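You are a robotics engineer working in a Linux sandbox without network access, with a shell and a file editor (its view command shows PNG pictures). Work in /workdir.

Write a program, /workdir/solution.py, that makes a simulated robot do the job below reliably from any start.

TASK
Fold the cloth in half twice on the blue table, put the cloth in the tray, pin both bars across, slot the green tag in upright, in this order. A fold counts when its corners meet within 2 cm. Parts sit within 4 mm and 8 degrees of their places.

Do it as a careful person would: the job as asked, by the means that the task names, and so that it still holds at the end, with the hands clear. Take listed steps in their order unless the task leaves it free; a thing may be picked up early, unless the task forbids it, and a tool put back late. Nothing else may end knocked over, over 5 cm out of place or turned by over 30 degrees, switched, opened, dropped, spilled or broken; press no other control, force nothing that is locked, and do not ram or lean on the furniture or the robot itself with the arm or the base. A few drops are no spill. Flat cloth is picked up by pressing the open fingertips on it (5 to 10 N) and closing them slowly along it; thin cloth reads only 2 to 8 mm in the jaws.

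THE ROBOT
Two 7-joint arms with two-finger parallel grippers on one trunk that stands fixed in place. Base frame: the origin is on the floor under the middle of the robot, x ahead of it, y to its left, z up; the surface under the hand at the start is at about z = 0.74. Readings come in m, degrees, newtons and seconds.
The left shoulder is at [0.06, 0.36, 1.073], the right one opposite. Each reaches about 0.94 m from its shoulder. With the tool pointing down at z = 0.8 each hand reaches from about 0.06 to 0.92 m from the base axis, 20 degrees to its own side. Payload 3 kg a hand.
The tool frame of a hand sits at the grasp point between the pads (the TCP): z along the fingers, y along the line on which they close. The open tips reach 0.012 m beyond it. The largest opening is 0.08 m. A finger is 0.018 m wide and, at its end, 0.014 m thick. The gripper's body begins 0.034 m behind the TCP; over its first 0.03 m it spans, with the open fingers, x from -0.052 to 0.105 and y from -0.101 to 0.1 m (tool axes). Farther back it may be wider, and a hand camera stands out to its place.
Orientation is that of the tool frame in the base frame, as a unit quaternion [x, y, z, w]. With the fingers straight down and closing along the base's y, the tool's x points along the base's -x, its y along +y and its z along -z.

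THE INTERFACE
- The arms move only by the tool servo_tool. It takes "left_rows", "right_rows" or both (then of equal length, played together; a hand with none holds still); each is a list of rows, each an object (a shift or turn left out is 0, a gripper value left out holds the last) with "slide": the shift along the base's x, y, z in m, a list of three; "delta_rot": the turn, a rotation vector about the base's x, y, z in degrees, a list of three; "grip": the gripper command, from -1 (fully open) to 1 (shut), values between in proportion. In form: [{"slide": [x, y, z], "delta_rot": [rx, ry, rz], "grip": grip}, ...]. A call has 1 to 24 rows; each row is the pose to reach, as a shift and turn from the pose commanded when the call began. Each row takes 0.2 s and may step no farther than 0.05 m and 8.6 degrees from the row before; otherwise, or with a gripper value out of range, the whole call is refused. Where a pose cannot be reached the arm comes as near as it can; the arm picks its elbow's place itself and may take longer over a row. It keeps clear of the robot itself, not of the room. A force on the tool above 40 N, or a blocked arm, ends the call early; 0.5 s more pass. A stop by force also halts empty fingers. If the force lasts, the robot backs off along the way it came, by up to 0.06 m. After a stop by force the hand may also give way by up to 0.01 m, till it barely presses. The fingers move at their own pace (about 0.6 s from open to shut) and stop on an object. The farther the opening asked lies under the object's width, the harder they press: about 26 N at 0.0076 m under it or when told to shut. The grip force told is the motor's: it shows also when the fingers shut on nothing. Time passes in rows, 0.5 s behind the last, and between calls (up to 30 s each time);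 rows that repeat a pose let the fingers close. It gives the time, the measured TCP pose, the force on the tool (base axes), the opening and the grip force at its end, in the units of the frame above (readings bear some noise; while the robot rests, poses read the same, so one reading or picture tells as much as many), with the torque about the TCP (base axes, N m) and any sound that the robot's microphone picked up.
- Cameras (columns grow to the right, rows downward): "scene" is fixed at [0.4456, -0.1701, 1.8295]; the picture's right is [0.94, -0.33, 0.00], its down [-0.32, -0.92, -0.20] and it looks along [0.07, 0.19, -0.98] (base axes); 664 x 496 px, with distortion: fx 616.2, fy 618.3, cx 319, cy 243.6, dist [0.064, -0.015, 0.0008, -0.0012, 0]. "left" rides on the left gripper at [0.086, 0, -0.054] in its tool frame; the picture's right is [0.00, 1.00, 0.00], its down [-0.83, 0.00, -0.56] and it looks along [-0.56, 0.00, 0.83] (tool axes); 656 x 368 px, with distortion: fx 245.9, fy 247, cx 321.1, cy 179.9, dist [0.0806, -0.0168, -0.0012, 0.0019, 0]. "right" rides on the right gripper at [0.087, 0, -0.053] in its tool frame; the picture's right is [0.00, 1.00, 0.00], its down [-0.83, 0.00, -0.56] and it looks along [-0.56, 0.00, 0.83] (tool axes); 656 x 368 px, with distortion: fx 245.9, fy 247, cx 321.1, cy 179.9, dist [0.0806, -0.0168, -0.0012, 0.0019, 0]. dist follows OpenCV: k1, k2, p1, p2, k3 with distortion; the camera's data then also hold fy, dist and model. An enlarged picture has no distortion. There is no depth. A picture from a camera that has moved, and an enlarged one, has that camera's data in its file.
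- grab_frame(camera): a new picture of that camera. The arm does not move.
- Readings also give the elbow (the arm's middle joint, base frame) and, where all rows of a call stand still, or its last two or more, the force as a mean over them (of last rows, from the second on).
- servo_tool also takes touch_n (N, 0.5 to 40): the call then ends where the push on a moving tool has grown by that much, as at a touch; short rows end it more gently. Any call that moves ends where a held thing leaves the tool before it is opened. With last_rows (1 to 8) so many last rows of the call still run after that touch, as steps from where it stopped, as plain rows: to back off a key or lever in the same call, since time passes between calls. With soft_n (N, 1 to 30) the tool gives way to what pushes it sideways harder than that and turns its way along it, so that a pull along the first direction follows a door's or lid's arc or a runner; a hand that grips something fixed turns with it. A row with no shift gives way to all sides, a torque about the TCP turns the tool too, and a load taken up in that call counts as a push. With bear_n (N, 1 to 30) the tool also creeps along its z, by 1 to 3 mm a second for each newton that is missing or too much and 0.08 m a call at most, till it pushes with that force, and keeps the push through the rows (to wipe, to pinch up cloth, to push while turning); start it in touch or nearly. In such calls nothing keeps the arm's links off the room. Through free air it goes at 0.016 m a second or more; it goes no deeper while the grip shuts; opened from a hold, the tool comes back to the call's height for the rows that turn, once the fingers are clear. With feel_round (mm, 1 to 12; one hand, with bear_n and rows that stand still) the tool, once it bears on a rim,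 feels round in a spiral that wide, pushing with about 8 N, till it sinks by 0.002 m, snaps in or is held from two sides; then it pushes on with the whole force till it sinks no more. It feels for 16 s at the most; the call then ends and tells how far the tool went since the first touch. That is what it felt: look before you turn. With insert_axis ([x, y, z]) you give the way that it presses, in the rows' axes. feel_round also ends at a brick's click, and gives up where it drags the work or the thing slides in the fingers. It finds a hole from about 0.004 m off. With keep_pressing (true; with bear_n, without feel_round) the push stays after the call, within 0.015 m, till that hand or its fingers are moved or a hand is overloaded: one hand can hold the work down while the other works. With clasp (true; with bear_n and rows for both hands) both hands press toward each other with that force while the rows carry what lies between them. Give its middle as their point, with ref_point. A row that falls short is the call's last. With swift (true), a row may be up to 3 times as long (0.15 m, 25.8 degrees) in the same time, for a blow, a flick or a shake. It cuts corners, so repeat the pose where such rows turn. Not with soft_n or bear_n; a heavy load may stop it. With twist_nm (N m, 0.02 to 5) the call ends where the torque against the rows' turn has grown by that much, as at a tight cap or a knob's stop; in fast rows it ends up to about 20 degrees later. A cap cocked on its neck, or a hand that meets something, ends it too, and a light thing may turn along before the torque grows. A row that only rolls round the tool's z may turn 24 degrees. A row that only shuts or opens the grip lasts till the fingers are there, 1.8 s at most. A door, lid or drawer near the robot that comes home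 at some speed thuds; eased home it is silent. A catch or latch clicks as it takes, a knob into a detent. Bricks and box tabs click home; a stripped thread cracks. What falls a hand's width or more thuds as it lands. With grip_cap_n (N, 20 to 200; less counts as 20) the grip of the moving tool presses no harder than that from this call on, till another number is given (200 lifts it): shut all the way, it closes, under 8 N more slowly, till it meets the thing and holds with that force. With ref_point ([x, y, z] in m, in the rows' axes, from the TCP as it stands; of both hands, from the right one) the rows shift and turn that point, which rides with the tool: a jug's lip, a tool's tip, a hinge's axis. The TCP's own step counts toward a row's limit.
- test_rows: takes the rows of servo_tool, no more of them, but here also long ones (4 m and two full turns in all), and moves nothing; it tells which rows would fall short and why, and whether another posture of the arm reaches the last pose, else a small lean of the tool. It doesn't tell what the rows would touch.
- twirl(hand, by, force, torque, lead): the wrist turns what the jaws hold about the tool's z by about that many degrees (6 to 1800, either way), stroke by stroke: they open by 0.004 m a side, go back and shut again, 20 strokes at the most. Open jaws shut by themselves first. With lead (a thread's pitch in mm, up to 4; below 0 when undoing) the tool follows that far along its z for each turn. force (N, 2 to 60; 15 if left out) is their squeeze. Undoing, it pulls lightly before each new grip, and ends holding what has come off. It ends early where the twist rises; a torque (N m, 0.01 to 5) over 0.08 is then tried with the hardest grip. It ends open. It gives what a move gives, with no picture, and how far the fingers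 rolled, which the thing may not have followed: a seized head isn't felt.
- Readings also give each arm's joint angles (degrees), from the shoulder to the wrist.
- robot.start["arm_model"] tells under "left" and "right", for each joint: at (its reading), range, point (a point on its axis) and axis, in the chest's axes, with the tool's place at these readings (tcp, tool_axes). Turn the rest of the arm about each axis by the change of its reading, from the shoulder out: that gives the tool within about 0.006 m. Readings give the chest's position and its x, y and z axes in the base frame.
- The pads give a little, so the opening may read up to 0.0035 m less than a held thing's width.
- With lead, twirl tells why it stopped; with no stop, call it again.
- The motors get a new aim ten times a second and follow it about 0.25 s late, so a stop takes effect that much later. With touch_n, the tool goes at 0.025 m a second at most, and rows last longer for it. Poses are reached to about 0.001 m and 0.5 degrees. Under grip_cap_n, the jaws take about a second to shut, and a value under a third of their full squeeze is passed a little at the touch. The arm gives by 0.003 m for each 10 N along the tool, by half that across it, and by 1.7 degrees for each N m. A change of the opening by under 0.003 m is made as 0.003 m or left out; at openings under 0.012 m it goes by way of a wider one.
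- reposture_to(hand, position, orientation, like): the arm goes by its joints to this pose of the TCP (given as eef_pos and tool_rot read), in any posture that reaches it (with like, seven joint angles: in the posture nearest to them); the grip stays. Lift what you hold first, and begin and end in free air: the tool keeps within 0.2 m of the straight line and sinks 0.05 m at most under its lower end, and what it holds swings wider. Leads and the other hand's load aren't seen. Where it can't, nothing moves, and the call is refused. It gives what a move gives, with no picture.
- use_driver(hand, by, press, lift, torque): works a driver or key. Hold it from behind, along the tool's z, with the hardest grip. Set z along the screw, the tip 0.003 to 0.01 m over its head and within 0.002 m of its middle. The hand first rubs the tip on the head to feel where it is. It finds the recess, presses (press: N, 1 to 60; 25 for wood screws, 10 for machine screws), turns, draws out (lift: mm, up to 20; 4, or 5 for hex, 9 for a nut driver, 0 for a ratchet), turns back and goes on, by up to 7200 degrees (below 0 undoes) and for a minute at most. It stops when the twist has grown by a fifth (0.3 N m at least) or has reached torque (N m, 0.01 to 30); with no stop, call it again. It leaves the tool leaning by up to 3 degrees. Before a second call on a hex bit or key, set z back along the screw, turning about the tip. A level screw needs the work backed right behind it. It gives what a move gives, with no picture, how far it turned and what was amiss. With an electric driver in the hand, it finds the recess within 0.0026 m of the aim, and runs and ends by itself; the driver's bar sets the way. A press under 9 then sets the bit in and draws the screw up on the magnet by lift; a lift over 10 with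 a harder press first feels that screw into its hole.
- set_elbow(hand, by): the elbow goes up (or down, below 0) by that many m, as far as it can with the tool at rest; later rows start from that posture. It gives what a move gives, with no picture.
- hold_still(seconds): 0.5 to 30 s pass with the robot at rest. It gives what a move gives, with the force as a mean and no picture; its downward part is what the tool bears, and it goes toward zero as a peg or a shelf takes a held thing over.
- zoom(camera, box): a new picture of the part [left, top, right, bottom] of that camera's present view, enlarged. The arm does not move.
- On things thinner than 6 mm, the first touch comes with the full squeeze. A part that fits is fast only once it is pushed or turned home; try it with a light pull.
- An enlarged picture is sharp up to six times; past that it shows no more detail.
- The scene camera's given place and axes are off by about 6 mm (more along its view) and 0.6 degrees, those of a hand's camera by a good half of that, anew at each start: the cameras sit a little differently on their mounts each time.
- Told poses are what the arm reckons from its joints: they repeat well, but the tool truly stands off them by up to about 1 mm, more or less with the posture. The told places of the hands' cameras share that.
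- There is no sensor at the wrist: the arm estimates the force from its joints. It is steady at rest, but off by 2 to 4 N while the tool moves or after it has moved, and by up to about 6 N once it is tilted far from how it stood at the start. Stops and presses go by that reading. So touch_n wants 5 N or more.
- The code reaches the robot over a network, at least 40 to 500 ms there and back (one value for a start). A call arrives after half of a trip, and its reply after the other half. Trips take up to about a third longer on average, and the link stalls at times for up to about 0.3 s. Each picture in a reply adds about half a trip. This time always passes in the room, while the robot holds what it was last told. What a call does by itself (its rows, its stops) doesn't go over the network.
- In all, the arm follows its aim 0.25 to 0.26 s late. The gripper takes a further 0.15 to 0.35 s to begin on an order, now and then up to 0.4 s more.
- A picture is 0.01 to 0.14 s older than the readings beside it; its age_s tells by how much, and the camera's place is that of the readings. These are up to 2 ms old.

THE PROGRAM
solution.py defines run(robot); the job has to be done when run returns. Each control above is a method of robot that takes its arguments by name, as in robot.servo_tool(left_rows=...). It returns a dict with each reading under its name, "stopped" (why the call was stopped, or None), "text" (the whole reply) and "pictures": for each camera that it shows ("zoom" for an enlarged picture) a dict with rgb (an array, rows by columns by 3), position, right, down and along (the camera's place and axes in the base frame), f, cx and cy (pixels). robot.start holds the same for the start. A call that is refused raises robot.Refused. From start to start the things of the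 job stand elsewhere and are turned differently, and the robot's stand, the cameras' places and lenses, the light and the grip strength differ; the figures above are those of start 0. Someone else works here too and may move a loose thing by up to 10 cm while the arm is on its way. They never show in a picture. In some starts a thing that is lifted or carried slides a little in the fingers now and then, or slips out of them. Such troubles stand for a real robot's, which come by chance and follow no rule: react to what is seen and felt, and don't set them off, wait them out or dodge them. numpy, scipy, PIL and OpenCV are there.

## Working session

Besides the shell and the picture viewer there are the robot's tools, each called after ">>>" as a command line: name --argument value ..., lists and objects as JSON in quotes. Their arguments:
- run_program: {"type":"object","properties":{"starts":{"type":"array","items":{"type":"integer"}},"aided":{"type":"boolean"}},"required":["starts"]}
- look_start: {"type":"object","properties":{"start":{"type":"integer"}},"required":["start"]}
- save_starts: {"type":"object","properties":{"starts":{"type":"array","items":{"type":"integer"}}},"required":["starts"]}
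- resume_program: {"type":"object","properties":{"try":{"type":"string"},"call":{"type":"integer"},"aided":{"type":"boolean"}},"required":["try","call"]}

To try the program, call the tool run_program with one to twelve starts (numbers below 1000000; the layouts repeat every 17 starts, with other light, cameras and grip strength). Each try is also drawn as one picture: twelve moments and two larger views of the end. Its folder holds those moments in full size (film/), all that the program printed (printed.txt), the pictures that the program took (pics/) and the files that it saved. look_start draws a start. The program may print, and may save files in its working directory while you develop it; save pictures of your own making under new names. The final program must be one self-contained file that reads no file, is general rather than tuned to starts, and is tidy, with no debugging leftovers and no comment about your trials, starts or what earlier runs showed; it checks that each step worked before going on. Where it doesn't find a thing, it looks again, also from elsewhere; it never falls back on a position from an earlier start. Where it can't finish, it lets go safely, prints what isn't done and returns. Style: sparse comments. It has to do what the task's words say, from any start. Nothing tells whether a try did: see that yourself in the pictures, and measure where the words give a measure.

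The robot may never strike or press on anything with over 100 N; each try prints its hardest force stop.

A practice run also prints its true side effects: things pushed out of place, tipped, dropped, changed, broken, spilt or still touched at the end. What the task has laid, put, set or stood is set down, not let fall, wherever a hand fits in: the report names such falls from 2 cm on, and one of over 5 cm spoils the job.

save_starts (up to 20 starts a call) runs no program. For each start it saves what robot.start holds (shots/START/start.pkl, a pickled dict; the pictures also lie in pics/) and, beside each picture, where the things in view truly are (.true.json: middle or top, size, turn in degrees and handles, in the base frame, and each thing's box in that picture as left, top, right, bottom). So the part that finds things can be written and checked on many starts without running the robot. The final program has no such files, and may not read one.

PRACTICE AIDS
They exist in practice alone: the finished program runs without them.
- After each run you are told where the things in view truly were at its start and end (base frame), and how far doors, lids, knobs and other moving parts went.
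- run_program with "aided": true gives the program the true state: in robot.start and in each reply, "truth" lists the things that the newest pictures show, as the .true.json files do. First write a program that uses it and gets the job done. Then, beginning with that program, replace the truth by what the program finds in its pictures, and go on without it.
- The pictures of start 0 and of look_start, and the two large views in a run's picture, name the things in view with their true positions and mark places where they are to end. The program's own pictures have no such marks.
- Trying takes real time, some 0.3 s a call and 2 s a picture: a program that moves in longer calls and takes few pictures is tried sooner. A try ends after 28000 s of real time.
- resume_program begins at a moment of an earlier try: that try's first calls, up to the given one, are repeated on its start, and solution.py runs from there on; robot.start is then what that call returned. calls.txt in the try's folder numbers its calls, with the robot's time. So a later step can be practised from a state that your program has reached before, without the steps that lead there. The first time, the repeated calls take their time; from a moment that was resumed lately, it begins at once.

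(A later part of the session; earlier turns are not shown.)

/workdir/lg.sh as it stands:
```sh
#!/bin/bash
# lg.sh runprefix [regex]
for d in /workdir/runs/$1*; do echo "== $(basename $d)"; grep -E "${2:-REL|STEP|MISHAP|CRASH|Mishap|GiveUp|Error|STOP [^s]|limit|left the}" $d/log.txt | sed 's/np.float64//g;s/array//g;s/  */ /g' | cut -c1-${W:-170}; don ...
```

```bash
cd /workdir && sed -n 380,720p src/e_job.py; cat src/f_run.py; cat src/dbg.py
```

```text
        arms, usual = self.arms, self.leg_tip(0.019, 0.198)
        position, (along, _) = arms.aim["right"][0], self.rod_axes()
        views = [arms.look("left", usual, bearing(-along), -30, 0.26, True)]
        say(self, "A")  # dbg
        arms.go("left", position + (SPAN + 0.11) * along + 0.03 * Z, facing(bearing(-along), BAR_PITCH))
        arms.go("left", position + SPAN * along + 0.03 * Z, rest=2)
        views.append(arms.zoom("left", usual))
        tips = [find_leg_tip(view, usual, along) for view in views]
        slopes = [(tip - view.eye) @ along / (view.eye - tip)[2] for tip, view in zip(tips, views)]
        length = (position - usual)[2] + (tips[1] - tips[0]) @ along / (slopes[0] - slopes[1])
        note("REL leg", round(length * 1000, 1))  # dbg
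        if not 0.15 < length < 0.25:
            raise Mishap("the cloth does not hang as it should")
        return length

    def clamp(self):
        """Levels the rod and measures the cloth on it; then the left hand grips the rod through the cloth."""
        arms = self.arms
        along, ahead = self.rod_axes()
        arms.grip(["left"], [0.06, 0.06])
        arms.rise("left", arms.aim["right"][0][2] + 0.03)
        arms.go("left", arms.aim["right"][0] + (SPAN + 0.17) * along + 0.03 * Z, facing(bearing(-along), BAR_PITCH))
        self.level_rod()
        self.leg = self.measure_leg()
        arms.shift(["left"], -0.026 * Z, step=0.013)
        arms.grip(["left"], [*np.repeat([0.048, 0.04, 0.035, 0.031, 0.028], 2), 0], grip_cap_n=40)
        if abs(arms.width("left") - BAR[1] - 0.003) > 0.005:
            raise Mishap("the left hand missed the rod")
        usual = self.leg_tip(-0.025, LEGS - self.leg)
        tip = find_leg_tip(arms.zoom("left", usual), usual, along) - arms.aim["right"][0]
        self.back_tip = vec(tip @ along, tip @ ahead)
        say(self, "C")  # dbg
        note("REL back", np.round(self.back_tip * 1000, 1))  # dbg

    def unclamp(self):
        arms = self.arms
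        arms.grip(["left"], [0.044])
        arms.trace(["left"], [0.025 * Z, 0.07 * self.rod_axes()[0] + 0.09 * Z], 0.025)

    def grip_rod(self):
        arms = self.arms
        middle, course = self.rod
        self.offset = ROD_GRIP
        point, turn = level(middle - ROD_GRIP * heading(course), BAR_GRIP), facing(course, BAR_PITCH)
        arms.home("left")
        arms.go("right", level(middle + 0.07 * heading(course), 0.92), turn, width=0.04)
        arms.settle("right")
        self.close_on_bar(point, turn, 0.04)
        if abs(self.bar_slide()) > 0.008:
            raise Mishap("the rod was moved")

    def lift_strip(self):
        """Lifts the rod with the strip hanging over it."""
        arms = self.arms
        self.drape_over_rod()
        try:
            self.grip_rod()
            arms.go("right", level(arms.aim["right"][0], HANG), step=0.012)
        except Mishap:
            arms.let_go("right")
            self.locate_rod()
            raise

    def present_rod(self):
        """Brings the cloth on the rod over the bare table, where the left hand takes the rod's tip."""
        position, turn = self.arms.aim["right"]
        self.arms.swing(["right"], position, self.spot(0.09, 0.13, position[2]), 90 - yaw_of(turn), pace=5)
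        say(self, "turned")  # dbg
        self.attempt(self.clamp)

    def hang_on_rod(self):
        self.attempt(self.lay_out_rod, "right")
        self.attempt(self.lift_strip, *HANDS)
        self.arms.swing(["right"], np.zeros(3), 0.12 * X, 0)
        self.arms.settle("right", 12)

    def trail(self, length, floor):
        """Lands a hanging leg and drags it till its hem lies flat."""
        ahead = self.rod_axes()[1]
        touch = (floor + length - self.arms.aim["right"][0][2]) * Z
        self.arms.trace(HANDS, [touch + 0.009 * Z, touch + 0.04 * ahead - 0.011 * Z, touch + 0.07 * ahead - 0.019 * Z])

    def see_hem(self, floor, side):
        near = level(self.leg_tip(side, 0), floor + 0.001)
        return find_hem(self.arms.zoom("left", near), near, self.rod_axes()[0])

    def lay_front_leg(self, floor):
        arms, ahead = self.arms, self.rod_axes()[1]
        self.trail(self.leg, floor)
        say(self, "drag")  # dbg
        for pull in (0.012, 0.03, 0.045):
            arms.trace(HANDS, [pull * ahead, (pull - 0.033) * ahead], 0.01)
            self.hem = self.see_hem(floor, 0)
            if self.hem is not None:
                return
        raise GiveUp("the hem is not seen where it was laid")

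    def lay_back_leg(self, floor):
        """Lands the back leg behind the front one's hem, and drags it on till their corners meet."""
        arms, length = self.arms, LEGS - self.leg
        along, ahead = self.rod_axes()
        hem = self.hem.mean(0) - arms.aim["right"][0]
        side = np.clip(hem @ along - self.back_tip[0], -0.02, 0.02)
        say(self, "hover")  # dbg
        note("REL hem", round(hem @ ahead * 1000, 1), round(hem @ along * 1000, 1), "side", round(side * 1000, 1))  # dbg
        start, down = (hem @ ahead - 0.004) * ahead, (floor + length + 0.012 - arms.aim["right"][0][2]) * Z
        arms.trace(HANDS, [start, start + down, start + down + side * along], 0.01)
        say(self, "shifted")  # dbg
        self.trail(length, floor)
        say(self, "trailed")  # dbg
        back = self.see_hem(floor, -0.083)
        note("BACK", back is not None and back.tolist(), self.hem.tolist())  # dbg
        k = corners(self)[0]; miss = (self.hem.mean(0) - k[[3, 0]].mean(0)) @ ahead  # dbg
        note("REL backmiss", round(miss * 1000, 1), back is not None and ((self.hem.mean(0) - back) @ ahead * 1000).round())  # dbg
        if miss > 0.001:
            arms.shift(HANDS, min(miss, 0.035) * ahead, step=0.005)
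        say(self, "dragged")  # dbg

    def lay(self, floor, room=np.inf):
        """Lays the hanging cloth down folded, and leans the fold forward as far as there is room."""
        arms, ahead = self.arms, self.rod_axes()[1]
        self.lay_front_leg(floor)
        self.lay_back_leg(floor)
        position, self.rearmost = arms.aim["right"][0], min(self.hem @ ahead)
        onward = max(min(self.hem.mean(0) @ ahead + 0.098, room) - position @ ahead, 0) * ahead
        arms.trace(HANDS, [(TABLE + 0.085 - position[2]) * Z, onward + (TABLE + 0.068 - position[2]) * Z])
        arms.shift(HANDS, -0.014 * Z, step=0.005, touch_n=8)
        say(self, "laid")  # dbg
        self.unclamp()

    def check_corners(self):
        """The left hand looks down on the corners; gives how far apart they lie."""
        along, ahead = self.rod_axes()
        view = self.arms.look("left", self.hem[0] + 0.015 * ahead, bearing(-along), 0, 0.2, True)
        note("HEM", self.hem.tolist())  # dbg
        say(self, "free")  # dbg
        corners = find_corners(view, self.hem, along)
        if corners is None:
            return np.inf
        self.rearmost = min(corners @ ahead[:2])
        note("REL estimate", round(np.linalg.norm(corners[:, None] - corners, axis=2).max() * 1000, 1))  # dbg
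        return np.linalg.norm(corners[:, None] - corners, axis=2).max()

    def fold_crosswise(self):
        """Lays the cloth down from the rod, again if its corners do not meet."""
        arms = self.arms
        for slack in SLACKS:
            self.present_rod()
            arms.swing(HANDS, np.zeros(3), -0.04 * X, 0)
            self.lay(TABLE)
            arms.shift(["right"], vec(0.008, 0, -0.031), step=0.012)
            if self.check_corners() < MEET + slack:
                return
            self.attempt(self.take_up_again, "right")
        raise GiveUp("the cloth's corners do not meet")

    def take_up_again(self):
        """Lifts the folded cloth with the rod short of the fold, so that the front leg hangs longer."""
        arms = self.arms
        if not arms.holds("right"):
            self.locate_rod()
            self.grip_rod()
        arms.home("left")
        position, (along, ahead) = arms.aim["right"][0], self.rod_axes()
        position = level(position + (self.rearmost + 0.128 - position @ ahead) * ahead, TABLE + 0.025)
        self.rod = level(position + self.offset * along, TABLE + BAR_HEIGHT), bearing(along)
        arms.go("right", position, step=0.006)
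        say(self, "pushed")  # dbg
        self.lift_rod(HANG)

    def lift_rod(self, height):
        """Lifts the rod on a curve back over the corners, which then have least way to slide."""
        ahead, rise = self.rod_axes()[1], (height - self.arms.aim["right"][0][2]) * Z
        self.arms.trace(["right"], [0.12 * rise, 0.4 * rise - 0.03 * ahead, 0.72 * rise - 0.08 * ahead, rise - 0.11 * ahead])

    def lay_in_tray(self):
        arms = self.arms
        for _ in range(3):
            middle, yaw = self.tray
            goal = level(middle + spin(Z, yaw).apply(vec(-0.112, 0.065 - EDGE, 0)), HANG + 0.02)
            arms.swing(HANDS, arms.aim["right"][0], goal, yaw + 90 - yaw_of(arms.aim["right"][1]))
            seen = find_tray(arms.view("left"), middle, 0.13)
            note("REL tray now", seen and (seen[0] - middle) * 1000)  # dbg
            if not seen or np.linalg.norm(seen[0] - middle) < 0.01:
                break
            self.tray = seen
        self.lay(TABLE + 0.004, middle @ self.rod_axes()[1] + PINS[1] - 0.02)
        note("REL rod in tray", np.round((arms.aim["right"][0] - middle) * 1000))  # dbg

    def stow(self):
        """Moves the folded cloth into the tray, again if the corners do not meet there, and draws the rod out."""
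        self.attempt(self.take_up_again, "right")
        self.locate_tray("left")
        for slack in SLACKS:
            self.present_rod()
            self.lay_in_tray()
            if slack == 0: self.check_corners()  # dbg
            if slack == 0 and int(self.arms.reading["time_s"]) % 2: self.arms.home("left"); self.lift_rod(HANG + 0.02); continue  # dbg
            if self.check_corners() < MEET + slack - 0.0015:
                break
            self.arms.home("left")
            self.lift_rod(HANG + 0.02)
        else:
            raise GiveUp("the cloth's corners do not meet in the tray")
        self.arms.shift(["right"], -0.19 * self.rod_axes()[0], step=0.012)
        if self.check_corners() > MEET + 0.006:
            raise GiveUp("the fold came apart as the bar was drawn out")
        self.arms.home("left")

    # Pinning and tagging

    def push_home(self, hand, seat, loose):
        """Lowers the held part into its seat; if it lands on a rim, it is tried all round, first along `loose`."""
        arms, height = self.arms, self.arms.aim[hand][0][2]
        for i, j in sorted(product(range(-2, 3), range(-1, 2)), key=lambda hop: hop[0] ** 2 + 1.5 * hop[1] ** 2):
            point = seat + 0.003 * (i * loose + j * np.cross(Z, loose))
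            arms.rise(hand, height)
            arms.go(hand, level(point, height), rest=1)
            arms.lower(hand, point - 0.002 * Z, 0.003, 6)
            note("seat", (arms.aim[hand][0] - seat) * 1000)  # dbg
            if arms.aim[hand][0][2] < seat[2] + 0.004:
                return point
        return None

    def pin_bar(self, pins):
        """Sets a loose bar on the pair of pins that stands this far from the tray's middle."""
        arms = self.arms
        still = self.take_bar()
        self.locate_tray("left")
        arms.home("left")
        middle, course = self.tray[0] + pins * heading(self.tray[1]), self.tray[1] + 90
        along, turn = heading(course), facing(course, BAR_PITCH)
        seat = level(middle - self.offset * along, BAR_GRIP + RIM - TABLE)
        arms.go("right", level(arms.aim["right"][0], seat[2] + 0.045), turn)
        arms.go("right", seat + 0.045 * Z, rest=1)
        slide = self.bar_slide() - still
        if abs(slide) < 0.008:
            arms.go("right", seat - slide * along + 0.028 * Z, step=0.01)
            point = self.push_home("right", seat - slide * along, along)
            if point is not None:
                arms.grip(["right"], [0.034, 0.034])
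                middle = level(point + (self.offset + slide) * along, RIM)
                if is_pinned(arms.look("right", middle, course - 90, -10, 0.27, width=0.08), middle, course):
                    return
                self.close_on_bar(point, turn, 0.04)
            arms.rise("right", seat[2] + 0.045)
        self.set_bar_down(self.spot(0.1, 0.21, TABLE), 90)
        raise Mishap("the bar did not go onto its pins")

    def pin_bars(self):
        with suppress(Mishap):
            self.set_bar_down(self.spot(0.1, 0.21, TABLE), 90)
        for pins in PINS:
            self.attempt(lambda: self.pin_bar(pins), "right", tries=5)

    def take_standing_tag(self, hand, top, course):
        """Lifts the tag by its faces; gives the hand's shift and turn over a pocket that faces the robot."""
        arms, yaw = self.arms, -90 * SIDE[hand]
        arms.go(hand, top + 0.05 * Z, facing(yaw + wrap(course - 90, 180)), width=0.03)
        arms.lower(hand, level(top, TAG_GRIP), force=6)
        arms.grip([hand], [0.012, 0])
        if not 0.001 < arms.width(hand) < 2 * TAG_THICKNESS:
            raise Mishap("the tag was missed")
        arms.shift([hand], 0.06 * Z, step=0.008)
        return np.zeros(3), facing(yaw)

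    def take_fallen_tag(self, middle, course):
        """Slides the tag into the open, and there takes it by its edges with the hand leaning forward."""
        arms, clearing = self.arms, self.spot(0.15, 0.2, TABLE)
        for _ in range(4):
            if np.linalg.norm(middle - clearing) < 0.05 and abs(course) < 30:
                break
            arms.go("right", middle + 0.1 * Z, facing(90), width=0)
            arms.go("right", middle + 0.03 * Z, step=0.02)
            arms.go("right", middle + 0.005 * Z, step=0.003, touch_n=5)
            arms.grip(["right"], [None] * 4, bear_n=6)
            arms.go("right", level(clearing, arms.aim["right"][0][2]), step=0.006, bear_n=6)
            arms.go("right", arms.aim["right"][0], facing(90 - np.clip(course, -90, 150)), bear_n=6)
            middle, course, _ = self.locate_tag("right", clearing)
        point = middle + 0.023 * heading(course)
        arms.go("right", point + 0.08 * Z, facing(course, 40), width=0.064)
        arms.go("right", point + 0.025 * Z, step=0.02)
        arms.go("right", point + 0.005 * Z, step=0.002, touch_n=5)
        arms.shift(["right"], 0.0015 * Z)
        arms.grip(["right"], [0.056, 0])
        if abs(arms.width("right") - TAG[0]) > 0.005:
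            raise Mishap("the tag was missed")
        height = arms.pose("right")[0][2] - TABLE - TAG_THICKNESS / 2
        arms.go("right", level(point, TAG_GRIP + 0.06), step=0.01)
        return -height * X, facing(0, -50)

    def slot_tag(self):
        arms, stand = self.arms, self.tag[0]
        pocket = self.tray[0] + POCKET * heading(self.tray[1])
        hand = min(HANDS, key=lambda h: max(stretch(h, level(p, TAG_GRIP), facing(0)) for p in (stand, pocket)))
        arms.home(*HANDS)
        self.locate_tray(hand)
        square = spin(Z, self.tray[1])
        pocket = level(self.tray[0] + square.apply(POCKET * X), TAG_GRIP - 0.001)
        place, course, upright = self.locate_tag(hand, stand)
        self.tag = place, course
        if upright:
            shift, turn = self.take_standing_tag(hand, place, course)
        else:
            arms.home(hand)
            hand = "right"
            shift, turn = self.take_fallen_tag(place, course)
        seat, turn, position = pocket + square.apply(shift), square * turn, arms.aim[hand][0]
        arms.go(hand, vec(seat[0] + 0.02, min(position[1], seat[1]), position[2]), turn, step=0.03)
        arms.go(hand, level(seat, position[2]), step=0.03)
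        arms.go(hand, seat + 0.04 * Z, step=0.01, rest=2)
        check(self, "held", hand)  # dbg
        if self.push_home(hand, seat, square.apply(X)) is None:
            arms.rise(hand, position[2])
            arms.go(hand, self.spot(0.15, 0.25, position[2]))
            raise Mishap("the tag did not go into its pocket")
        arms.grip([hand], [arms.width(hand) + 0.018] * 2)
        place, course, upright = self.locate_tag(hand, pocket)
        self.tag = place, course
        if not upright or np.linalg.norm((place - pocket)[:2]) > 0.007:
            raise Mishap("the tag does not stand in its pocket")

    def work(self):
        self.prepare()
        self.attempt(self.fold_lengthwise, *HANDS)
        self.hang_on_rod()
        self.fold_crosswise()
        self.to_do.pop(0)
        self.stow()
        self.to_do.pop(0)
        self.pin_bars()
        self.to_do.pop(0)
        self.attempt(self.slot_tag, *HANDS)
        self.to_do.pop(0)


def run(robot):
    job = Job(robot)
    try:
        job.work()
    except (GiveUp, Mishap, robot.Refused) as trouble:
        print(f"Not done: {', '.join(job.to_do)} ({trouble}).")
        with suppress(robot.Refused):
            job.arms.let_go(*HANDS)
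    else:
        print("Done.")
    with suppress(Mishap, robot.Refused):
        job.arms.home(*HANDS)


import pickle
np.set_printoptions(precision=2, suppress=True, linewidth=200)
_LOG = open("log.txt", "w")
_S = dict(n=0, truth=[], t=0)
def note(*a):
    _LOG.write("%6.1f " % _S["t"] + " ".join(str(x) for x in a) + "\n"); _LOG.flush()
def moved(arms, rows, stop):
    _S["t"] = arms.reading["time_s"]; _S["truth"] = arms.reading.get("truth") or []
    note("  mv", " | ".join("%s %s w%.1f F%s J%s" % (h[0], (arms.pose(h)[0] * 1000).round(1), arms.width(h) * 1000, np.round(arms.reading[h + "_wrist_force"]).astype(int), np.round(arms.reading[h + "_joint angles"]).astype(int)) for h in rows), ("STOP " + stop[:80]) if stop else "")
    if stop == "out of reach": note("STOP", [l for l in arms.reading["text"].split("\n") if "reach" in l], [arms.reading[h + "_joint angles"] for h in rows])
def saw(arms, camera, reply, name=""):
    _S["n"] += 1; _S["truth"] = reply.get("truth") or []
    pic = reply["pictures"].get("zoom") or reply["pictures"][camera]
    base = "%03d_%s%s" % (_S["n"], camera[0], name); note("  pic", base)
    cv2.imwrite(base + ".png", pic["rgb"][:, :, ::-1])
    pickle.dump(dict(pic, rgb=None, truth=_S["truth"], mount=arms.mount.get(camera), poses={h: arms.pose(h) for h in HANDS}, widths={h: arms.width(h) for h in HANDS}), open(base + ".pkl", "wb"))
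def truths(name): return [t for t in _S["truth"] if t["name"] == name]
def check(job, what, *a):
    mm = lambda p, q: ((np.array(p) - q)[:2] * 1000).round(1)
    if what in ("survey", "tray") and job.tray:
        for t in truths("tray"):
            if "top" in t: note("ERR tray", mm(job.tray[0], t["top"]), round(job.tray[1] - t["yaw"] - 90, 2))
    if what in ("survey", "tag") and job.tag:
        for t in truths("green tag"): note("ERR tag", mm(job.tag[0], t["centre"]), round(wrap(job.tag[1] - t["yaw"], 180), 1))
    if what == "survey":
        note("survey", job.corner, job.cloth, job.tray, job.tag, job.bars)
        for t in truths("blue table"): note("ERR corner", job.corner is not None and mm(job.corner, vec(*t["top"]) - vec(0.299, 0.665, 0)))
    if what == "bar":
        for t in truths("keeper bar"):
            if np.linalg.norm(mm(a[0], t["centre"])) < 30: note("ERR bar", mm(a[0], t["centre"]), round(wrap(a[1] - t["yaw"], 180), 1))
    if what == "held":
        p, q = job.arms.pose(a[0]); yaw = bearing(q.apply(Y)) - 90
        for t in truths("keeper bar") + truths("green tag"):
            d = spin(Z, -yaw).apply(vec(*t["centre"]) - p)
            if abs(d[1]) < 0.02 and np.linalg.norm(d) < 0.13: note("HELD", t["name"], (d * 1000).round(1), "yaw", round(wrap(t["yaw"] - yaw, 180), 1), "tilt", t["tilt"], t["foot_top_z"])
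    if what == "ends":
        for t in truths("cloth"):
            k = np.array(t["own_corners"]); k = k[np.argsort(-k[:, 1])]
            note("ERR ends", [None if a[0][h] is None else mm(a[0][h], q.mean(0)) for h, q in zip(HANDS, (k[:2], k[2:]))])
def corners(job):
    for cam in (None, "left", "right", "scene"):
        if cam: job.arms.view(cam)
        for t in truths("cloth"): return np.array(t["own_corners"]), t
def strip(job, name):
    if "truth" not in job.arms.reading: return
    k, t = corners(job)
    note("REL %6s" % name, "L", ((k[0] - k[3]) * 1000).round(), "R", ((k[1] - k[2]) * 1000).round(), "from rod", job.rod and ((k.mean(0) - job.rod[0]) * 1000).round(), "top", t["top_z"])
def flat(job, name):
    if "truth" not in job.arms.reading: return
    k, t = corners(job); l, r = job.arms.pose("left")[0], job.arms.pose("right")[0]; f = lambda a: ((a) * 1000).round().astype(int)
    note("FLAT %6s" % name, "L in/out", f(level(k[0] - l, k[0][2] - TABLE)), f(level(k[3] - l, k[3][2] - TABLE)), "R", f(level(k[1] - r, k[1][2] - TABLE)), f(level(k[2] - r, k[2][2] - TABLE)), "h", f(l[2] - TABLE))
def say(job, name):
    if "truth" not in job.arms.reading: return
    k, t = corners(job); k = k[[3, 0, 1, 2]]; r, q = job.arms.pose("right"); u = heading(yaw_of(q)); v = np.cross(u, Z)
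    gap = max(np.linalg.norm(k[i] - k[j]) for i in range(4) for j in range(i)) * 1000
    f = lambda a: " ".join("%4.0f" % (x * 1000) for x in a)
    note("REL %-7s" % name, "x", f((k - r) @ v), "| u", f((k - r) @ u), "| L", f(r[2] - k[:, 2]), "| GAP %.0f" % gap, "top", t["top_z"], "p%d" % _S["n"])
class Counted:
    def __init__(s, robot): s.r = robot; s.n = 0; s.start = robot.start; s.Refused = robot.Refused; s.last = robot.start
    def __getattr__(s, name):
        def call(**k):
            s.n += 1; s.last = getattr(s.r, name)(**k); return s.last
        return call
def ckey(r): return "/workdir/ck/%.1f_%.4f_%.4f.pkl" % (r["time_s"], r["left_eef_pos"][0], r["right_eef_pos"][1])
def steps(robot, job, plan):
    import glob
    first = 0
    if robot.start["time_s"] > 0:
        name, state, arms = pickle.load(open(min(glob.glob(ckey(robot.start).split("_")[0] + "_*"), key=lambda f: np.abs(np.array(f[:-4].split("_")[1:], float) - np.array(ckey(robot.start)[:-4].split("_")[1:], float)).sum()), "rb")); first = [p[0] for p in plan].index(name)
        job.__dict__.update(state); job.arms.__dict__.update(arms); note("RESUMED", name)
    for name, step in plan[first:]:
        if robot.n:
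            job.arms.reading = robot.hold_still(seconds=0.5)
            pickle.dump((name, {k: v for k, v in job.__dict__.items() if k != "arms"}, {k: v for k, v in job.arms.__dict__.items() if k not in ("robot", "reading")}), open(ckey(robot.last), "wb"))
        note("STEP", name, "call", robot.n); step()
```

```bash
cd /workdir && W=130 ./lg.sh 097_start70 "REL|MISHAP|STOP [^s]" | head -120
```

```text
== 097_start70
 81.8 REL draped L [ 2. 9. -2.] R [-4. 8. -1.] from rod None top 0.757
 138.3 REL strip miss [125. 15.] yaw 0.5
 170.2 REL draped L [ 3. 10. -2.] R [-2. 10. -1.] from rod [112. -26. -14.] top 0.77
 185.7 REL strip miss [5.1 1.6] yaw 0.2
 222.4 REL turned x -20 -16 14 26 | u 206 198 183 195 | L 128 145 202 210 | GAP 95 top 1.0 p18
 230.9 REL sag 6.5
 234.1 REL sag 0.5
 236.4 REL A x -21 -16 14 25 | u 211 202 189 201 | L 122 138 196 204 | GAP 95 top 1.002 p21
 240.5 REL leg 202.6
 248.1 REL C x -20 -16 11 20 | u 211 201 191 199 | L 122 139 195 205 | GAP 93 top 1.005 p23
 248.1 REL back [206.2 -21.5]
 253.9 REL drag x -16 -9 -35 -33 | u 211 202 188 198 | L 122 139 183 183 | GAP 68 top 0.933 p23
 255.8 REL hover x -23 -18 -2 1 | u 211 202 190 200 | L 123 140 182 183 | GAP 66 top 0.933 p24
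 255.8 REL hem -2.0 193.6 side -12.6
 258.6 REL shifted x -24 -20 2 5 | u 210 201 199 210 | L 122 140 143 146 | GAP 38 top 0.896 p24
 260.9 REL trailed x -56 -71 -62 -60 | u 213 204 200 211 | L 109 115 114 116 | GAP 18 top 0.866 p24
 260.9 REL backmiss -2.5 [-2. 4.]
 260.9 REL dragged x -55 -70 -63 -60 | u 214 205 200 211 | L 110 115 114 116 | GAP 18 top 0.866 p25
 265.2 REL laid x -91 -106 -96 -93 | u 217 208 200 212 | L 50 51 52 54 | GAP 18 top 0.804 p25
 271.7 REL free x -100 -114 -104 -101 | u 215 206 199 210 | L 19 20 21 23 | GAP 17 top 0.78 p26
 271.7 REL corners [[0.0, 0.0], [-3.0, -10.0], [-9.0, -8.0], [4.0, 2.0]]
 271.7 REL estimate 16.3
 284.4 REL pushed x -113 -126 -115 -113 | u 208 197 191 203 | L 20 21 22 24 | GAP 17 top 0.78 p26
 296.5 REL turned x -25 -23 8 17 | u 220 208 202 204 | L 97 116 204 216 | GAP 127 top 1.008 p27
 301.9 REL sag -7.0
 304.9 REL sag 0.5
 307.4 REL A x -24 -22 9 18 | u 216 204 195 196 | L 104 123 210 222 | GAP 127 top 1.002 p30
 311.6 REL leg 220.5
 318.1 REL C x -23 -19 5 12 | u 216 205 198 198 | L 105 123 208 222 | GAP 123 top 1.005 p32
 318.1 REL back [211.4 -23.9]
 326.1 REL tray now [-0.28 0.66 0. ]
 330.0 REL drag x -27 -25 -26 -29 | u 216 206 199 201 | L 105 122 197 200 | GAP 96 top 0.955 p33
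 331.9 REL hover x -25 -21 -1 -4 | u 215 205 200 202 | L 106 124 199 201 | GAP 98 top 0.955 p34
 331.9 REL hem -3.9 199.6 side -11.8
 335.6 REL shifted x -26 -23 8 4 | u 216 206 212 214 | L 106 124 126 129 | GAP 40 top 0.883 p34
 338.1 REL trailed x -52 -68 -62 -66 | u 220 211 212 214 | L 92 97 96 98 | GAP 19 top 0.852 p34
 338.1 REL backmiss -6.7 [ 2. -2.]
 338.1 REL dragged x -51 -68 -62 -66 | u 220 211 212 214 | L 92 97 96 98 | GAP 20 top 0.852 p35
 342.4 REL laid x -80 -96 -93 -97 | u 224 213 212 214 | L 46 47 48 50 | GAP 20 top 0.804 p35
 346.0 REL rod in tray [ 30. -142. 19.]
 347.7 REL free x -81 -97 -93 -97 | u 224 213 212 214 | L 46 47 48 50 | GAP 19 top 0.8 p36
 347.7 REL corners [[0.0, 0.0], [2.0, -4.0], [2.0, -2.0], [17.0, 8.0]]
 347.7 REL estimate 18.6
 365.1 REL turned x -22 -21 17 19 | u 223 206 194 196 | L 122 140 228 240 | GAP 128 top 1.011 p36
 372.1 REL sag 17.5
 375.4 REL sag -0.5
 377.7 REL A x -23 -21 18 17 | u 233 218 212 214 | L 103 122 210 223 | GAP 128 top 1.021 p39
 382.0 REL leg 223.0
 389.2 REL C x -25 -17 6 14 | u 232 218 214 215 | L 103 123 208 223 | GAP 127 top 1.025 p41
 389.2 REL back [232.2 -33.3]
 397.0 REL tray now [-0.83 0.25 0. ]
 401.1 REL drag x -32 -25 -24 -28 | u 232 219 212 216 | L 103 122 200 203 | GAP 101 top 0.958 p42
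 403.0 REL hover x -29 -22 1 -2 | u 232 218 212 216 | L 103 123 201 203 | GAP 105 top 0.958 p43
 403.0 REL hem -1.4 212.8 side -19.4
 407.5 REL shifted x -25 -17 4 4 | u 231 218 231 235 | L 104 123 123 126 | GAP 37 top 0.881 p43
 409.8 REL trailed x -51 -69 -65 -66 | u 236 222 232 236 | L 91 93 93 95 | GAP 22 top 0.85 p43
 409.8 REL backmiss -6.7 [ 1. -12.]
 409.8 REL dragged x -51 -69 -65 -66 | u 236 223 231 236 | L 91 93 93 95 | GAP 22 top 0.85 p44
 414.1 REL laid x -81 -96 -91 -94 | u 235 222 231 235 | L 45 46 47 49 | GAP 20 top 0.804 p44
 417.6 REL rod in tray [ 30. -149. 19.]
 419.3 REL free x -81 -95 -90 -93 | u 235 222 231 235 | L 45 46 47 49 | GAP 19 top 0.802 p45
 419.3 REL corners [[0.0, 0.0], [3.0, -6.0], [10.0, -4.0], [14.0, -2.0]]
 419.3 REL estimate 14.3
 426.5 REL free x -82 -96 -90 -93 | u 425 412 421 425 | L 44 45 46 48 | GAP 19 top 0.791 p46
 426.5 REL corners [[0.0, 0.0], [3.0, -6.0], [-1.0, -14.0], [13.0, -2.0]]
 426.5 REL estimate 18.9
 494.0 REL pinned [0.5 0. 0. 1. ]
 526.1 MISHAP <lambda> the bar was moved
 579.9 REL pinned [ 0.5 0.5 -0.5 1.5]
 601.5 REL tag (([ 0.76, -0.07, 0.81]), -89.54164354199962) False [([0.755, -0.07, 0.78], -90.0, 0)]
 633.4 REL tag (([0.46, 0.11, 0.81]), -89.54164354199956) False [([0.46, 0.114, 0.779], -90.0, 0)]
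 640.1 REL END x -704 -691 -700 -704 | u 124 109 115 112 | L 301 302 303 305 | GAP 19 top 0.775 p63
```

```bash
cd /workdir && W=130 ./lg.sh 096 "REL (A|C|drag|hover|touch|laid|free|back|leg|hem|esti)|MISHAP|STOP [^s]" | head -90; diff src_bak6/e_job.py src/e_job.py | grep '^<' | head -220
```

```text
== 096_start51
 107.7 MISHAP lay_out_rod the fingers met something above the bar
 243.1 REL A x -30 -26 15 21 | u 204 203 186 199 | L 139 152 180 183 | GAP 68 top 0.974 p21
 247.5 REL legs [151.7 178.2]
 255.4 REL C x -31 -25 11 23 | u 201 202 190 204 | L 139 152 178 180 | GAP 68 top 0.974 p23
 255.4 REL back [203. -25.8]
 261.4 REL drag x -32 -25 -38 -36 | u 201 203 190 203 | L 138 151 156 157 | GAP 22 top 0.908 p23
 263.4 REL hover x -30 -24 -14 -12 | u 201 203 191 203 | L 138 151 155 157 | GAP 26 top 0.908 p24
 267.0 REL laid x -86 -94 -87 -85 | u 204 206 190 203 | L 66 69 68 70 | GAP 17 top 0.823 p24
 276.0 REL free x -95 -103 -96 -94 | u 205 206 190 203 | L 18 21 20 22 | GAP 17 top 0.785 p25
 276.0 REL estimate 16.8
 308.2 REL A x -25 -22 10 18 | u 204 193 190 189 | L 133 153 181 194 | GAP 76 top 0.974 p28
 312.6 REL legs [149.1 192.4]
 320.6 REL C x -25 -22 10 13 | u 204 194 193 190 | L 134 154 179 194 | GAP 72 top 0.975 p30
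 320.6 REL back [200.2 -26. ]
 332.7 REL drag x -22 -17 -28 -31 | u 205 194 192 192 | L 134 154 170 172 | GAP 41 top 0.926 p31
 334.6 REL hover x -24 -20 -1 -5 | u 204 193 192 192 | L 134 154 170 172 | GAP 44 top 0.927 p32
 337.7 REL hover x -26 -23 4 7 | u 204 194 193 199 | L 134 153 172 172 | GAP 51 top 0.927 p33
 342.4 REL laid x -83 -96 -82 -76 | u 203 198 191 199 | L 62 66 66 66 | GAP 20 top 0.821 p33
 351.9 REL free x -96 -109 -95 -89 | u 203 198 191 199 | L 44 49 48 49 | GAP 20 top 0.803 p34
 351.9 REL estimate 16.2
 359.4 REL free x -97 -108 -94 -90 | u 393 388 381 389 | L 44 49 48 49 | GAP 19 top 0.778 p35
 359.4 REL estimate 15.8
== 096_start52
 242.3 REL A x -23 -23 17 32 | u 194 197 184 195 | L 120 136 195 201 | GAP 98 top 0.977 p23
 245.9 REL legs [136.1 199.2]
 253.1 REL C x -32 -34 12 26 | u 196 195 188 196 | L 118 136 193 201 | GAP 101 top 0.977 p25
 253.1 REL back [195. -33.]
 258.2 REL drag x -29 -31 -36 -27 | u 196 195 180 192 | L 119 137 179 179 | GAP 62 top 0.932 p25
 260.0 REL hover x -31 -32 -13 -6 | u 196 195 183 193 | L 119 137 179 179 | GAP 65 top 0.932 p26
 262.6 REL hover x -31 -33 -2 6 | u 196 195 186 197 | L 118 136 179 179 | GAP 71 top 0.932 p27
 266.5 REL laid x -72 -81 -78 -70 | u 195 196 185 196 | L 67 69 70 71 | GAP 14 top 0.827 p27
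 275.1 REL free x -90 -99 -93 -86 | u 189 189 177 189 | L 18 20 21 22 | GAP 14 top 0.817 p28
 275.1 REL estimate 18.1
 304.2 REL A x -25 -26 18 20 | u 209 207 201 185 | L 98 120 209 222 | GAP 134 top 0.973 p31
 308.0 MISHAP clamp the cloth is not seen hanging from the rod
 315.0 REL A x -26 -27 17 19 | u 209 207 201 185 | L 98 121 209 222 | GAP 134 top 0.973 p34
 318.7 MISHAP clamp the cloth is not seen hanging from the rod
 325.6 REL A x -26 -27 17 19 | u 209 207 201 185 | L 98 121 209 222 | GAP 134 top 0.972 p37
 329.2 MISHAP clamp the cloth is not seen hanging from the rod
 336.1 REL A x -26 -27 17 19 | u 209 207 201 185 | L 99 121 209 222 | GAP 133 top 0.972 p40
 339.8 MISHAP clamp the cloth is not seen hanging from the rod
== 096_start53
 209.5 REL A x -31 -27 17 27 | u 199 195 189 201 | L 137 152 180 184 | GAP 75 top 0.975 p20
 213.2 REL legs [151.5 182.3]
 218.3 REL C x -38 -35 13 23 | u 198 194 192 204 | L 135 151 178 182 | GAP 77 top 0.976 p22
 218.3 REL back [194.2 -37.6]
 223.7 REL drag x -38 -33 -31 -27 | u 201 198 190 202 | L 134 151 162 162 | GAP 31 top 0.914 p22
 225.5 REL hover x -39 -35 -13 -9 | u 201 197 188 201 | L 134 151 161 162 | GAP 41 top 0.914 p23
 229.3 REL laid x -86 -96 -98 -95 | u 203 201 184 198 | L 67 68 69 71 | GAP 23 top 0.823 p23
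 232.0 mv l [ 566.1 -159.2 850.7] w44.0 F[0 0 0] J[ 34 45 14 86 -8 46 -42] STOP out of reach
 232.0 STOP ['left hand out of reach, approached as far as the arm can: row 3 (row 3: the arm would meet the other arm; short by 0
== 096_start54
 83.0 MISHAP lay_out_rod the bar was missed
 250.3 MISHAP lift_strip stopped in row 4 (right hand): the held thing left the tool; the commanded pose is now the measured one
 294.3 REL A x -22 -11 18 19 | u 195 193 188 201 | L 137 152 180 185 | GAP 63 top 0.976 p32
 297.2 REL legs [152. 184.5]
 304.4 REL C x -26 -17 12 23 | u 198 194 191 202 | L 136 152 178 185 | GAP 69 top 0.977 p34
 304.4 REL back [193.4 -22.6]
 308.9 REL drag x -22 -22 -34 -32 | u 196 195 186 199 | L 136 152 165 165 | GAP 33 top 0.918 p34
 310.5 REL hover x -21 -21 -10 -7 | u 197 195 188 201 | L 136 152 163 164 | GAP 32 top 0.917 p35
 313.4 REL laid x -80 -91 -84 -81 | u 199 197 183 198 | L 67 69 69 71 | GAP 17 top 0.824 p35
 320.4 REL free x -89 -101 -94 -91 | u 202 200 185 199 | L 18 20 20 22 | GAP 18 top 0.783 p36
 320.4 REL estimate 15.4
 346.0 REL A x -26 -23 12 18 | u 199 193 192 197 | L 135 153 181 188 | GAP 69 top 0.976 p39
 349.0 REL legs [152. 187.2]
 355.2 REL C x -29 -26 14 22 | u 199 194 195 200 | L 135 153 180 189 | GAP 74 top 0.976 p41
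 355.2 REL back [194.6 -29.1]
 365.1 REL drag x -25 -21 -30 -28 | u 200 194 192 200 | L 135 153 166 167 | GAP 32 top 0.923 p42
 366.7 REL hover x -32 -29 -15 -11 | u 200 194 191 199 | L 134 153 167 167 | GAP 39 top 0.923 p43
 369.7 REL laid x -82 -87 -88 -84 | u 201 198 189 198 | L 63 64 65 67 | GAP 14 top 0.824 p43
 376.7 REL free x -95 -100 -101 -97 | u 201 198 189 198 | L 45 46 47 49 | GAP 14 top 0.807 p44
 376.7 REL estimate 10.6
 382.4 REL free x -94 -99 -100 -96 | u 391 388 379 388 | L 45 47 47 49 | GAP 14 top 0.799 p45
 382.4 REL estimate 10.6
 412.4 MISHAP <lambda> stopped in row 5 (right hand): the held thing left the tool; the commanded pose is now the measured one
 459.6 MISHAP <lambda> the fingers met something above the bar
 473.5 MISHAP <lambda> the fingers met something above the bar
 487.6 MISHAP <lambda> the fingers met something above the bar
 501.6 MISHAP <lambda> the fingers met something above the bar
 517.0 MISHAP <lambda> the fingers met something above the bar
== 096_start55
 187.3 REL A x -29 -25 17 17 | u 200 197 190 201 | L 136 151 179 182 | GAP 65 top 0.976 p20
 190.7 REL legs [150. 180.7]
 196.4 REL C x -31 -21 12 28 | u 200 200 190 203 | L 136 152 176 180 | GAP 74 top 0.975 p22
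 196.4 REL back [199.8 -23.6]
 201.6 REL drag x -31 -20 -34 -31 | u 201 202 188 202 | L 136 152 160 160 | GAP 27 top 0.911 p22
 203.3 REL hover x -31 -20 -12 -9 | u 200 201 188 202 | L 136 152 159 160 | GAP 33 top 0.912 p23
 206.3 REL laid x -80 -91 -84 -82 | u 204 203 184 198 | L 68 70 69 71 | GAP 20 top 0.822 p23
 214.2 REL free x -91 -102 -95 -93 | u 205 205 185 199 | L 19 22 20 22 | GAP 21 top 0.786 p24
<         self.corner = self.cloth = self.tray = self.tag = self.rod = self.legs = self.back_tip = None
<         """The middle and heading of the loose bar nearest to the guess; any other one is noted."""
<                 self.bars = others or [bar for bar in self.bars if np.linalg.norm(bar[0] - nearest[0]) > 0.03]
<                     return bar
<                         fallen = find_fallen_tag(self.arms.look(hand, fallen[0], 0, 22, 0.24), place)
<     def choose_grip(self, middle, course):
<         """How far short of a bar's middle the fingers have room, and the hand's turn there."""
<         along, upright, options = heading(course), facing(course, BAR_PITCH), []
<         for offset in (ROD_GRIP, 0.1, 0.06, 0.03, 0, -0.03, -0.06, -0.09):
<             tips = [point + side * 0.023 * heading(course + 90) for side in (-1, 1)]
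<             room = min([0.009, gap_to(self.tag[0], (point, course), (0.19, 0.24))]
<                        + [gap_to(tip, bar, BAR) for tip in tips for bar in self.bars])
<             turn = leaning("right", point, upright, point, along, 25)[1]
<             options.append((-room, round((turn * upright.inv()).magnitude(), 2), offset, turn))
<         return min(options, key=lambda option: option[:2])[1:]
<         if arms.go("right", point, step=0.005, touch_n=9) and arms.aim["right"][0][2] > point[2] + 0.004:
<         arms.go("right", point, step=0.005, touch_n=9)
<         arms.rise("right", 0.86)
<         """Lifts a loose bar squarely by its right end; one that lies awkwardly is first moved into the open."""
<         arms, clearing = self.arms, self.spot(0.1, 0.21, TABLE)
<         for _ in range(3):
<             middle, course = self.locate_bar(guess)
<             lean, self.offset, turn = self.choose_grip(middle, course)
<             note("grip", lean, self.offset)  # dbg
<             square = lean == 0 and self.offset >= ROD_GRIP
<             try:
<                 self.close_on_bar(level(middle - self.offset * heading(course), BAR_GRIP + 0.02 * lean), turn, 0.033)
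<                 if square:
<                     slide = self.bar_slide()
<                     if abs(slide) > 0.008:
<                         raise Mishap("the bar was moved")
<                     self.offset += slide
<                 arms.shift(["right"], 0.04 * Z, step=0.01)
<             except Mishap:
<                 self.bars.insert(0, (middle, course))
<                 raise
<             if square:
<                 return
<             self.set_bar_down(clearing, 90)
<         raise Mishap("the bar cannot be gripped squarely")
<         place = self.spot(0.045, 0.22, TABLE + BAR_HEIGHT)
<         middle, course = self.locate_bar(place)
<             if abs(miss[0]) < 0.012 and abs(miss[1]) < 0.004 and abs(self.cloth[1] - course) < 4:
<     def leg_tips(self, view, lengths):
<         """Where the corners of the back and the front leg appear, if they hang that far down."""
<         position, (along, ahead) = self.arms.aim["right"][0], self.rod_axes()
<         return [find_leg_tip(view, position + EDGE * along + side * ahead - length * Z, along)
<                 for side, length in zip((-0.025, 0.019), lengths)]
<     def measure_legs(self):
<         """How far the back and the front leg hang below the hand, by a low view and one from above."""
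<         arms, usual = self.arms, LEGS / 2 + vec(-0.015, 0.015)
<         low = arms.look("left", position + EDGE * along - LEGS / 2 * Z, bearing(-along), -30, 0.24, True)
<         high = arms.zoom("left", 70)
<         say(self, "B")  # dbg
<         lengths = []
<         for first, second in zip(self.leg_tips(low, usual), self.leg_tips(high, usual)):
<             slopes = [(tip - view.eye) @ along / (view.eye - tip)[2] for tip, view in ((first, low), (second, high))]
<             lengths.append(position[2] - first[2] + (second - first) @ along / (slopes[0] - slopes[1]))
<         note("REL legs", np.round(np.array(lengths) * 1000, 1))  # dbg
<         if abs(sum(lengths) - LEGS) > 0.03:
<         # The back leg's outermost corner may be that of its shorter layer.
<         return max(lengths[0], LEGS - 0.002 - lengths[1]), lengths[1]
<         self.legs = self.measure_legs()
<         tip = self.leg_tips(arms.zoom("left", 70), self.legs)[0] - arms.aim["right"][0]
<         self.arms.grip(["left"], [0.044])
<         self.arms.rise("left", 0.87)
<         point, turn = level(middle - ROD_GRIP * heading(course), BAR_GRIP + 0.001), facing(course, BAR_PITCH)
<     def trail_front_leg(self, floor):
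<         """Drags the longer leg till its hem lies flat and abreast of the other's; gives its two corners."""
<         arms = self.arms
<         along, ahead = self.rod_axes()
<         touch = (floor + self.legs[1] - arms.aim["right"][0][2]) * Z
<         arms.trace(HANDS, [touch + 0.009 * Z, touch + 0.04 * ahead - 0.011 * Z, touch + 0.07 * ahead - 0.019 * Z])
<         strayed, chain = 0, [0.012 * ahead, -0.018 * ahead]
<         for _ in range(3):
<             arms.trace(HANDS, chain, 0.01)
<             near = level(arms.aim["right"][0] + EDGE * along + 0.005 * ahead, floor + 0.001)
<             hem = find_hem(arms.zoom("left", 70), near, along)
<             if hem is None:
<                 chain = [0.03 * ahead, 0.012 * ahead]
<                 continue
<             miss = (hem.mean(0) - arms.aim["right"][0]) @ along - self.back_tip[0]
<             say(self, "hover")  # dbg
<             note("REL miss", np.round(((hem.mean(0) - arms.aim["right"][0]) @ ahead - self.back_tip[1]) * 1000, 1), np.round(miss * 1000, 1), ((hem[0] - hem[1]) * 1000).round())  # dbg
<             side = np.clip(strayed + 1.6 * miss, -0.03, 0.03) - strayed
<             if abs(side) < 0.01:
<                 break
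<             strayed += side
<             chain = [0.02 * ahead, side * along + 0.03 * ahead, side * along]
<         if hem is None:
<             raise GiveUp("the hem is not seen where it was laid")
<         return hem
<     def lay(self, floor):
<         """Lays the hanging cloth down, the shorter leg's corners on those of the longer one; gives their place."""
<         hem = self.trail_front_leg(floor)
<         over = ((hem.mean(0) - arms.aim["right"][0]) @ ahead - self.back_tip[1] - 0.009) * ahead
<         height = arms.aim["right"][0][2]
<         land = over + (floor + self.legs[0] - height) * Z
<         end = level(land + (self.legs[0] - 0.085) * ahead, TABLE + 0.072 - height)
<         arms.trace(HANDS, [over, land, land + 0.015 * (ahead - Z), end])
<         return hem
<     def check_corners(self, hem):
<         arms = self.arms
<         view = arms.look("left", hem[0] + 0.015 * ahead, bearing(-along), 0, 0.2, True)
<         note("HEM", hem.tolist())  # dbg
<         note("REL estimate", round(corner_gap(view, hem, along) * 1000, 1))  # dbg
<         return corner_gap(view, hem, along)
<             arms.swing(HANDS, np.zeros(3), -0.06 * X, 0)
<             hem = self.lay(TABLE)
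<             self.unclamp()
<             arms.trace(["right"], [vec(0.008, 0, -0.03), vec(0.01, 0, -0.049)])
<             if self.check_corners(hem) < MEET + slack:
<         """Draws the rod into the end of the fold and lifts the cloth; the rod's roll lets one leg hang longer."""
<         position, turn = arms.aim["right"]
<         along, ahead = self.rod_axes()
<         self.rod = level(position + self.offset * along + 0.04 * ahead, TABLE + BAR_HEIGHT), bearing(along)
<         arms.go("right", level(position + 0.056 * ahead, TABLE + 0.025), spin(along, 27) * turn, step=0.006)
<         arms.trace(["right"], [x * ahead + z * Z for x, z in ((0.01, 0.025), (-0.03, 0.085), (-0.09, 0.155), (-0.13, 0.195))])
<         arms.go("right", level(arms.aim["right"][0] - 0.02 * ahead, HANG), turn, step=0.015)
<             goal = level(middle + spin(Z, yaw).apply(vec(-0.12, 0.065 - EDGE, 0)), HANG + 0.02)
<         hem = self.lay(TABLE + 0.004)
<         # Far enough on for the fold to fall flat, but short of the pin.
<         position, ahead = arms.aim["right"][0], self.rod_axes()[1]
<         onward = min((hem[0] - position) @ ahead + 0.098, (middle - position) @ ahead + PINS[1] - 0.02)
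<         note("REL rod in tray", np.round((position - middle) * 1000), round(onward * 1000))  # dbg
<         arms.shift(HANDS, max(onward, 0) * ahead - 0.018 * Z, step=0.005, touch_n=8)
<         self.unclamp()
<         return hem
< 
<     def lift_from_tray(self):
<         arms, ahead = self.arms, self.rod_axes()[1]
<         arms.home("left")
<         rise = (HANG + 0.02 - arms.aim["right"][0][2]) * Z
<         arms.trace(["right"], [0.4 * rise - 0.02 * ahead, 0.75 * rise - 0.07 * ahead, rise - 0.09 * ahead])
<             hem = self.lay_in_tray()
<             if self.check_corners(hem) < MEET + slack - 0.0015:
<             self.lift_from_tray()
<         if self.check_corners(hem) > MEET + 0.006:
<     def push_home(self, hand, seat, turn):
<         """Lowers the held part into its seat, feeling round for it if it lands on a rim."""
<         arms = self.arms
<         for _ in range(2):
<             position = arms.aim[hand][0]
<             arms.go(hand, level(position, seat[2] - 0.004), turn, step=0.003, touch_n=7)
<                 return True
<             with suppress(Mishap):
<                 arms.grip([hand], [None, None], bear_n=8, feel_round=6, insert_axis=[0, 0, -1])
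<         return False
<         self.take_bar()
<         above, turn = BAR_GRIP + RIM - TABLE + 0.045, facing(course, BAR_PITCH)
<         arms.rise("right", above)
<         arms.go("right", level(middle - self.offset * heading(course), above), turn, rest=1)
<         slide = self.bar_slide()
<             seat = level(middle - (self.offset + slide) * heading(course), above - 0.045)
<             arms.go("right", seat + 0.03 * Z, step=0.01)
<             if self.push_home("right", seat, turn):
<                 if is_pinned(arms.look("right", level(middle, RIM), course - 90, -10, 0.27, width=0.08), middle, course):
<                 self.close_on_bar(seat, turn, 0.04)
<             arms.rise("right", above)
<         arms.go(hand, level(top, TAG_GRIP), step=0.005, touch_n=8)
<             arms.go("right", level(clearing, arms.aim["right"][0][2]), step=0.012, bear_n=6)
<         if not self.push_home(hand, seat, turn):
```

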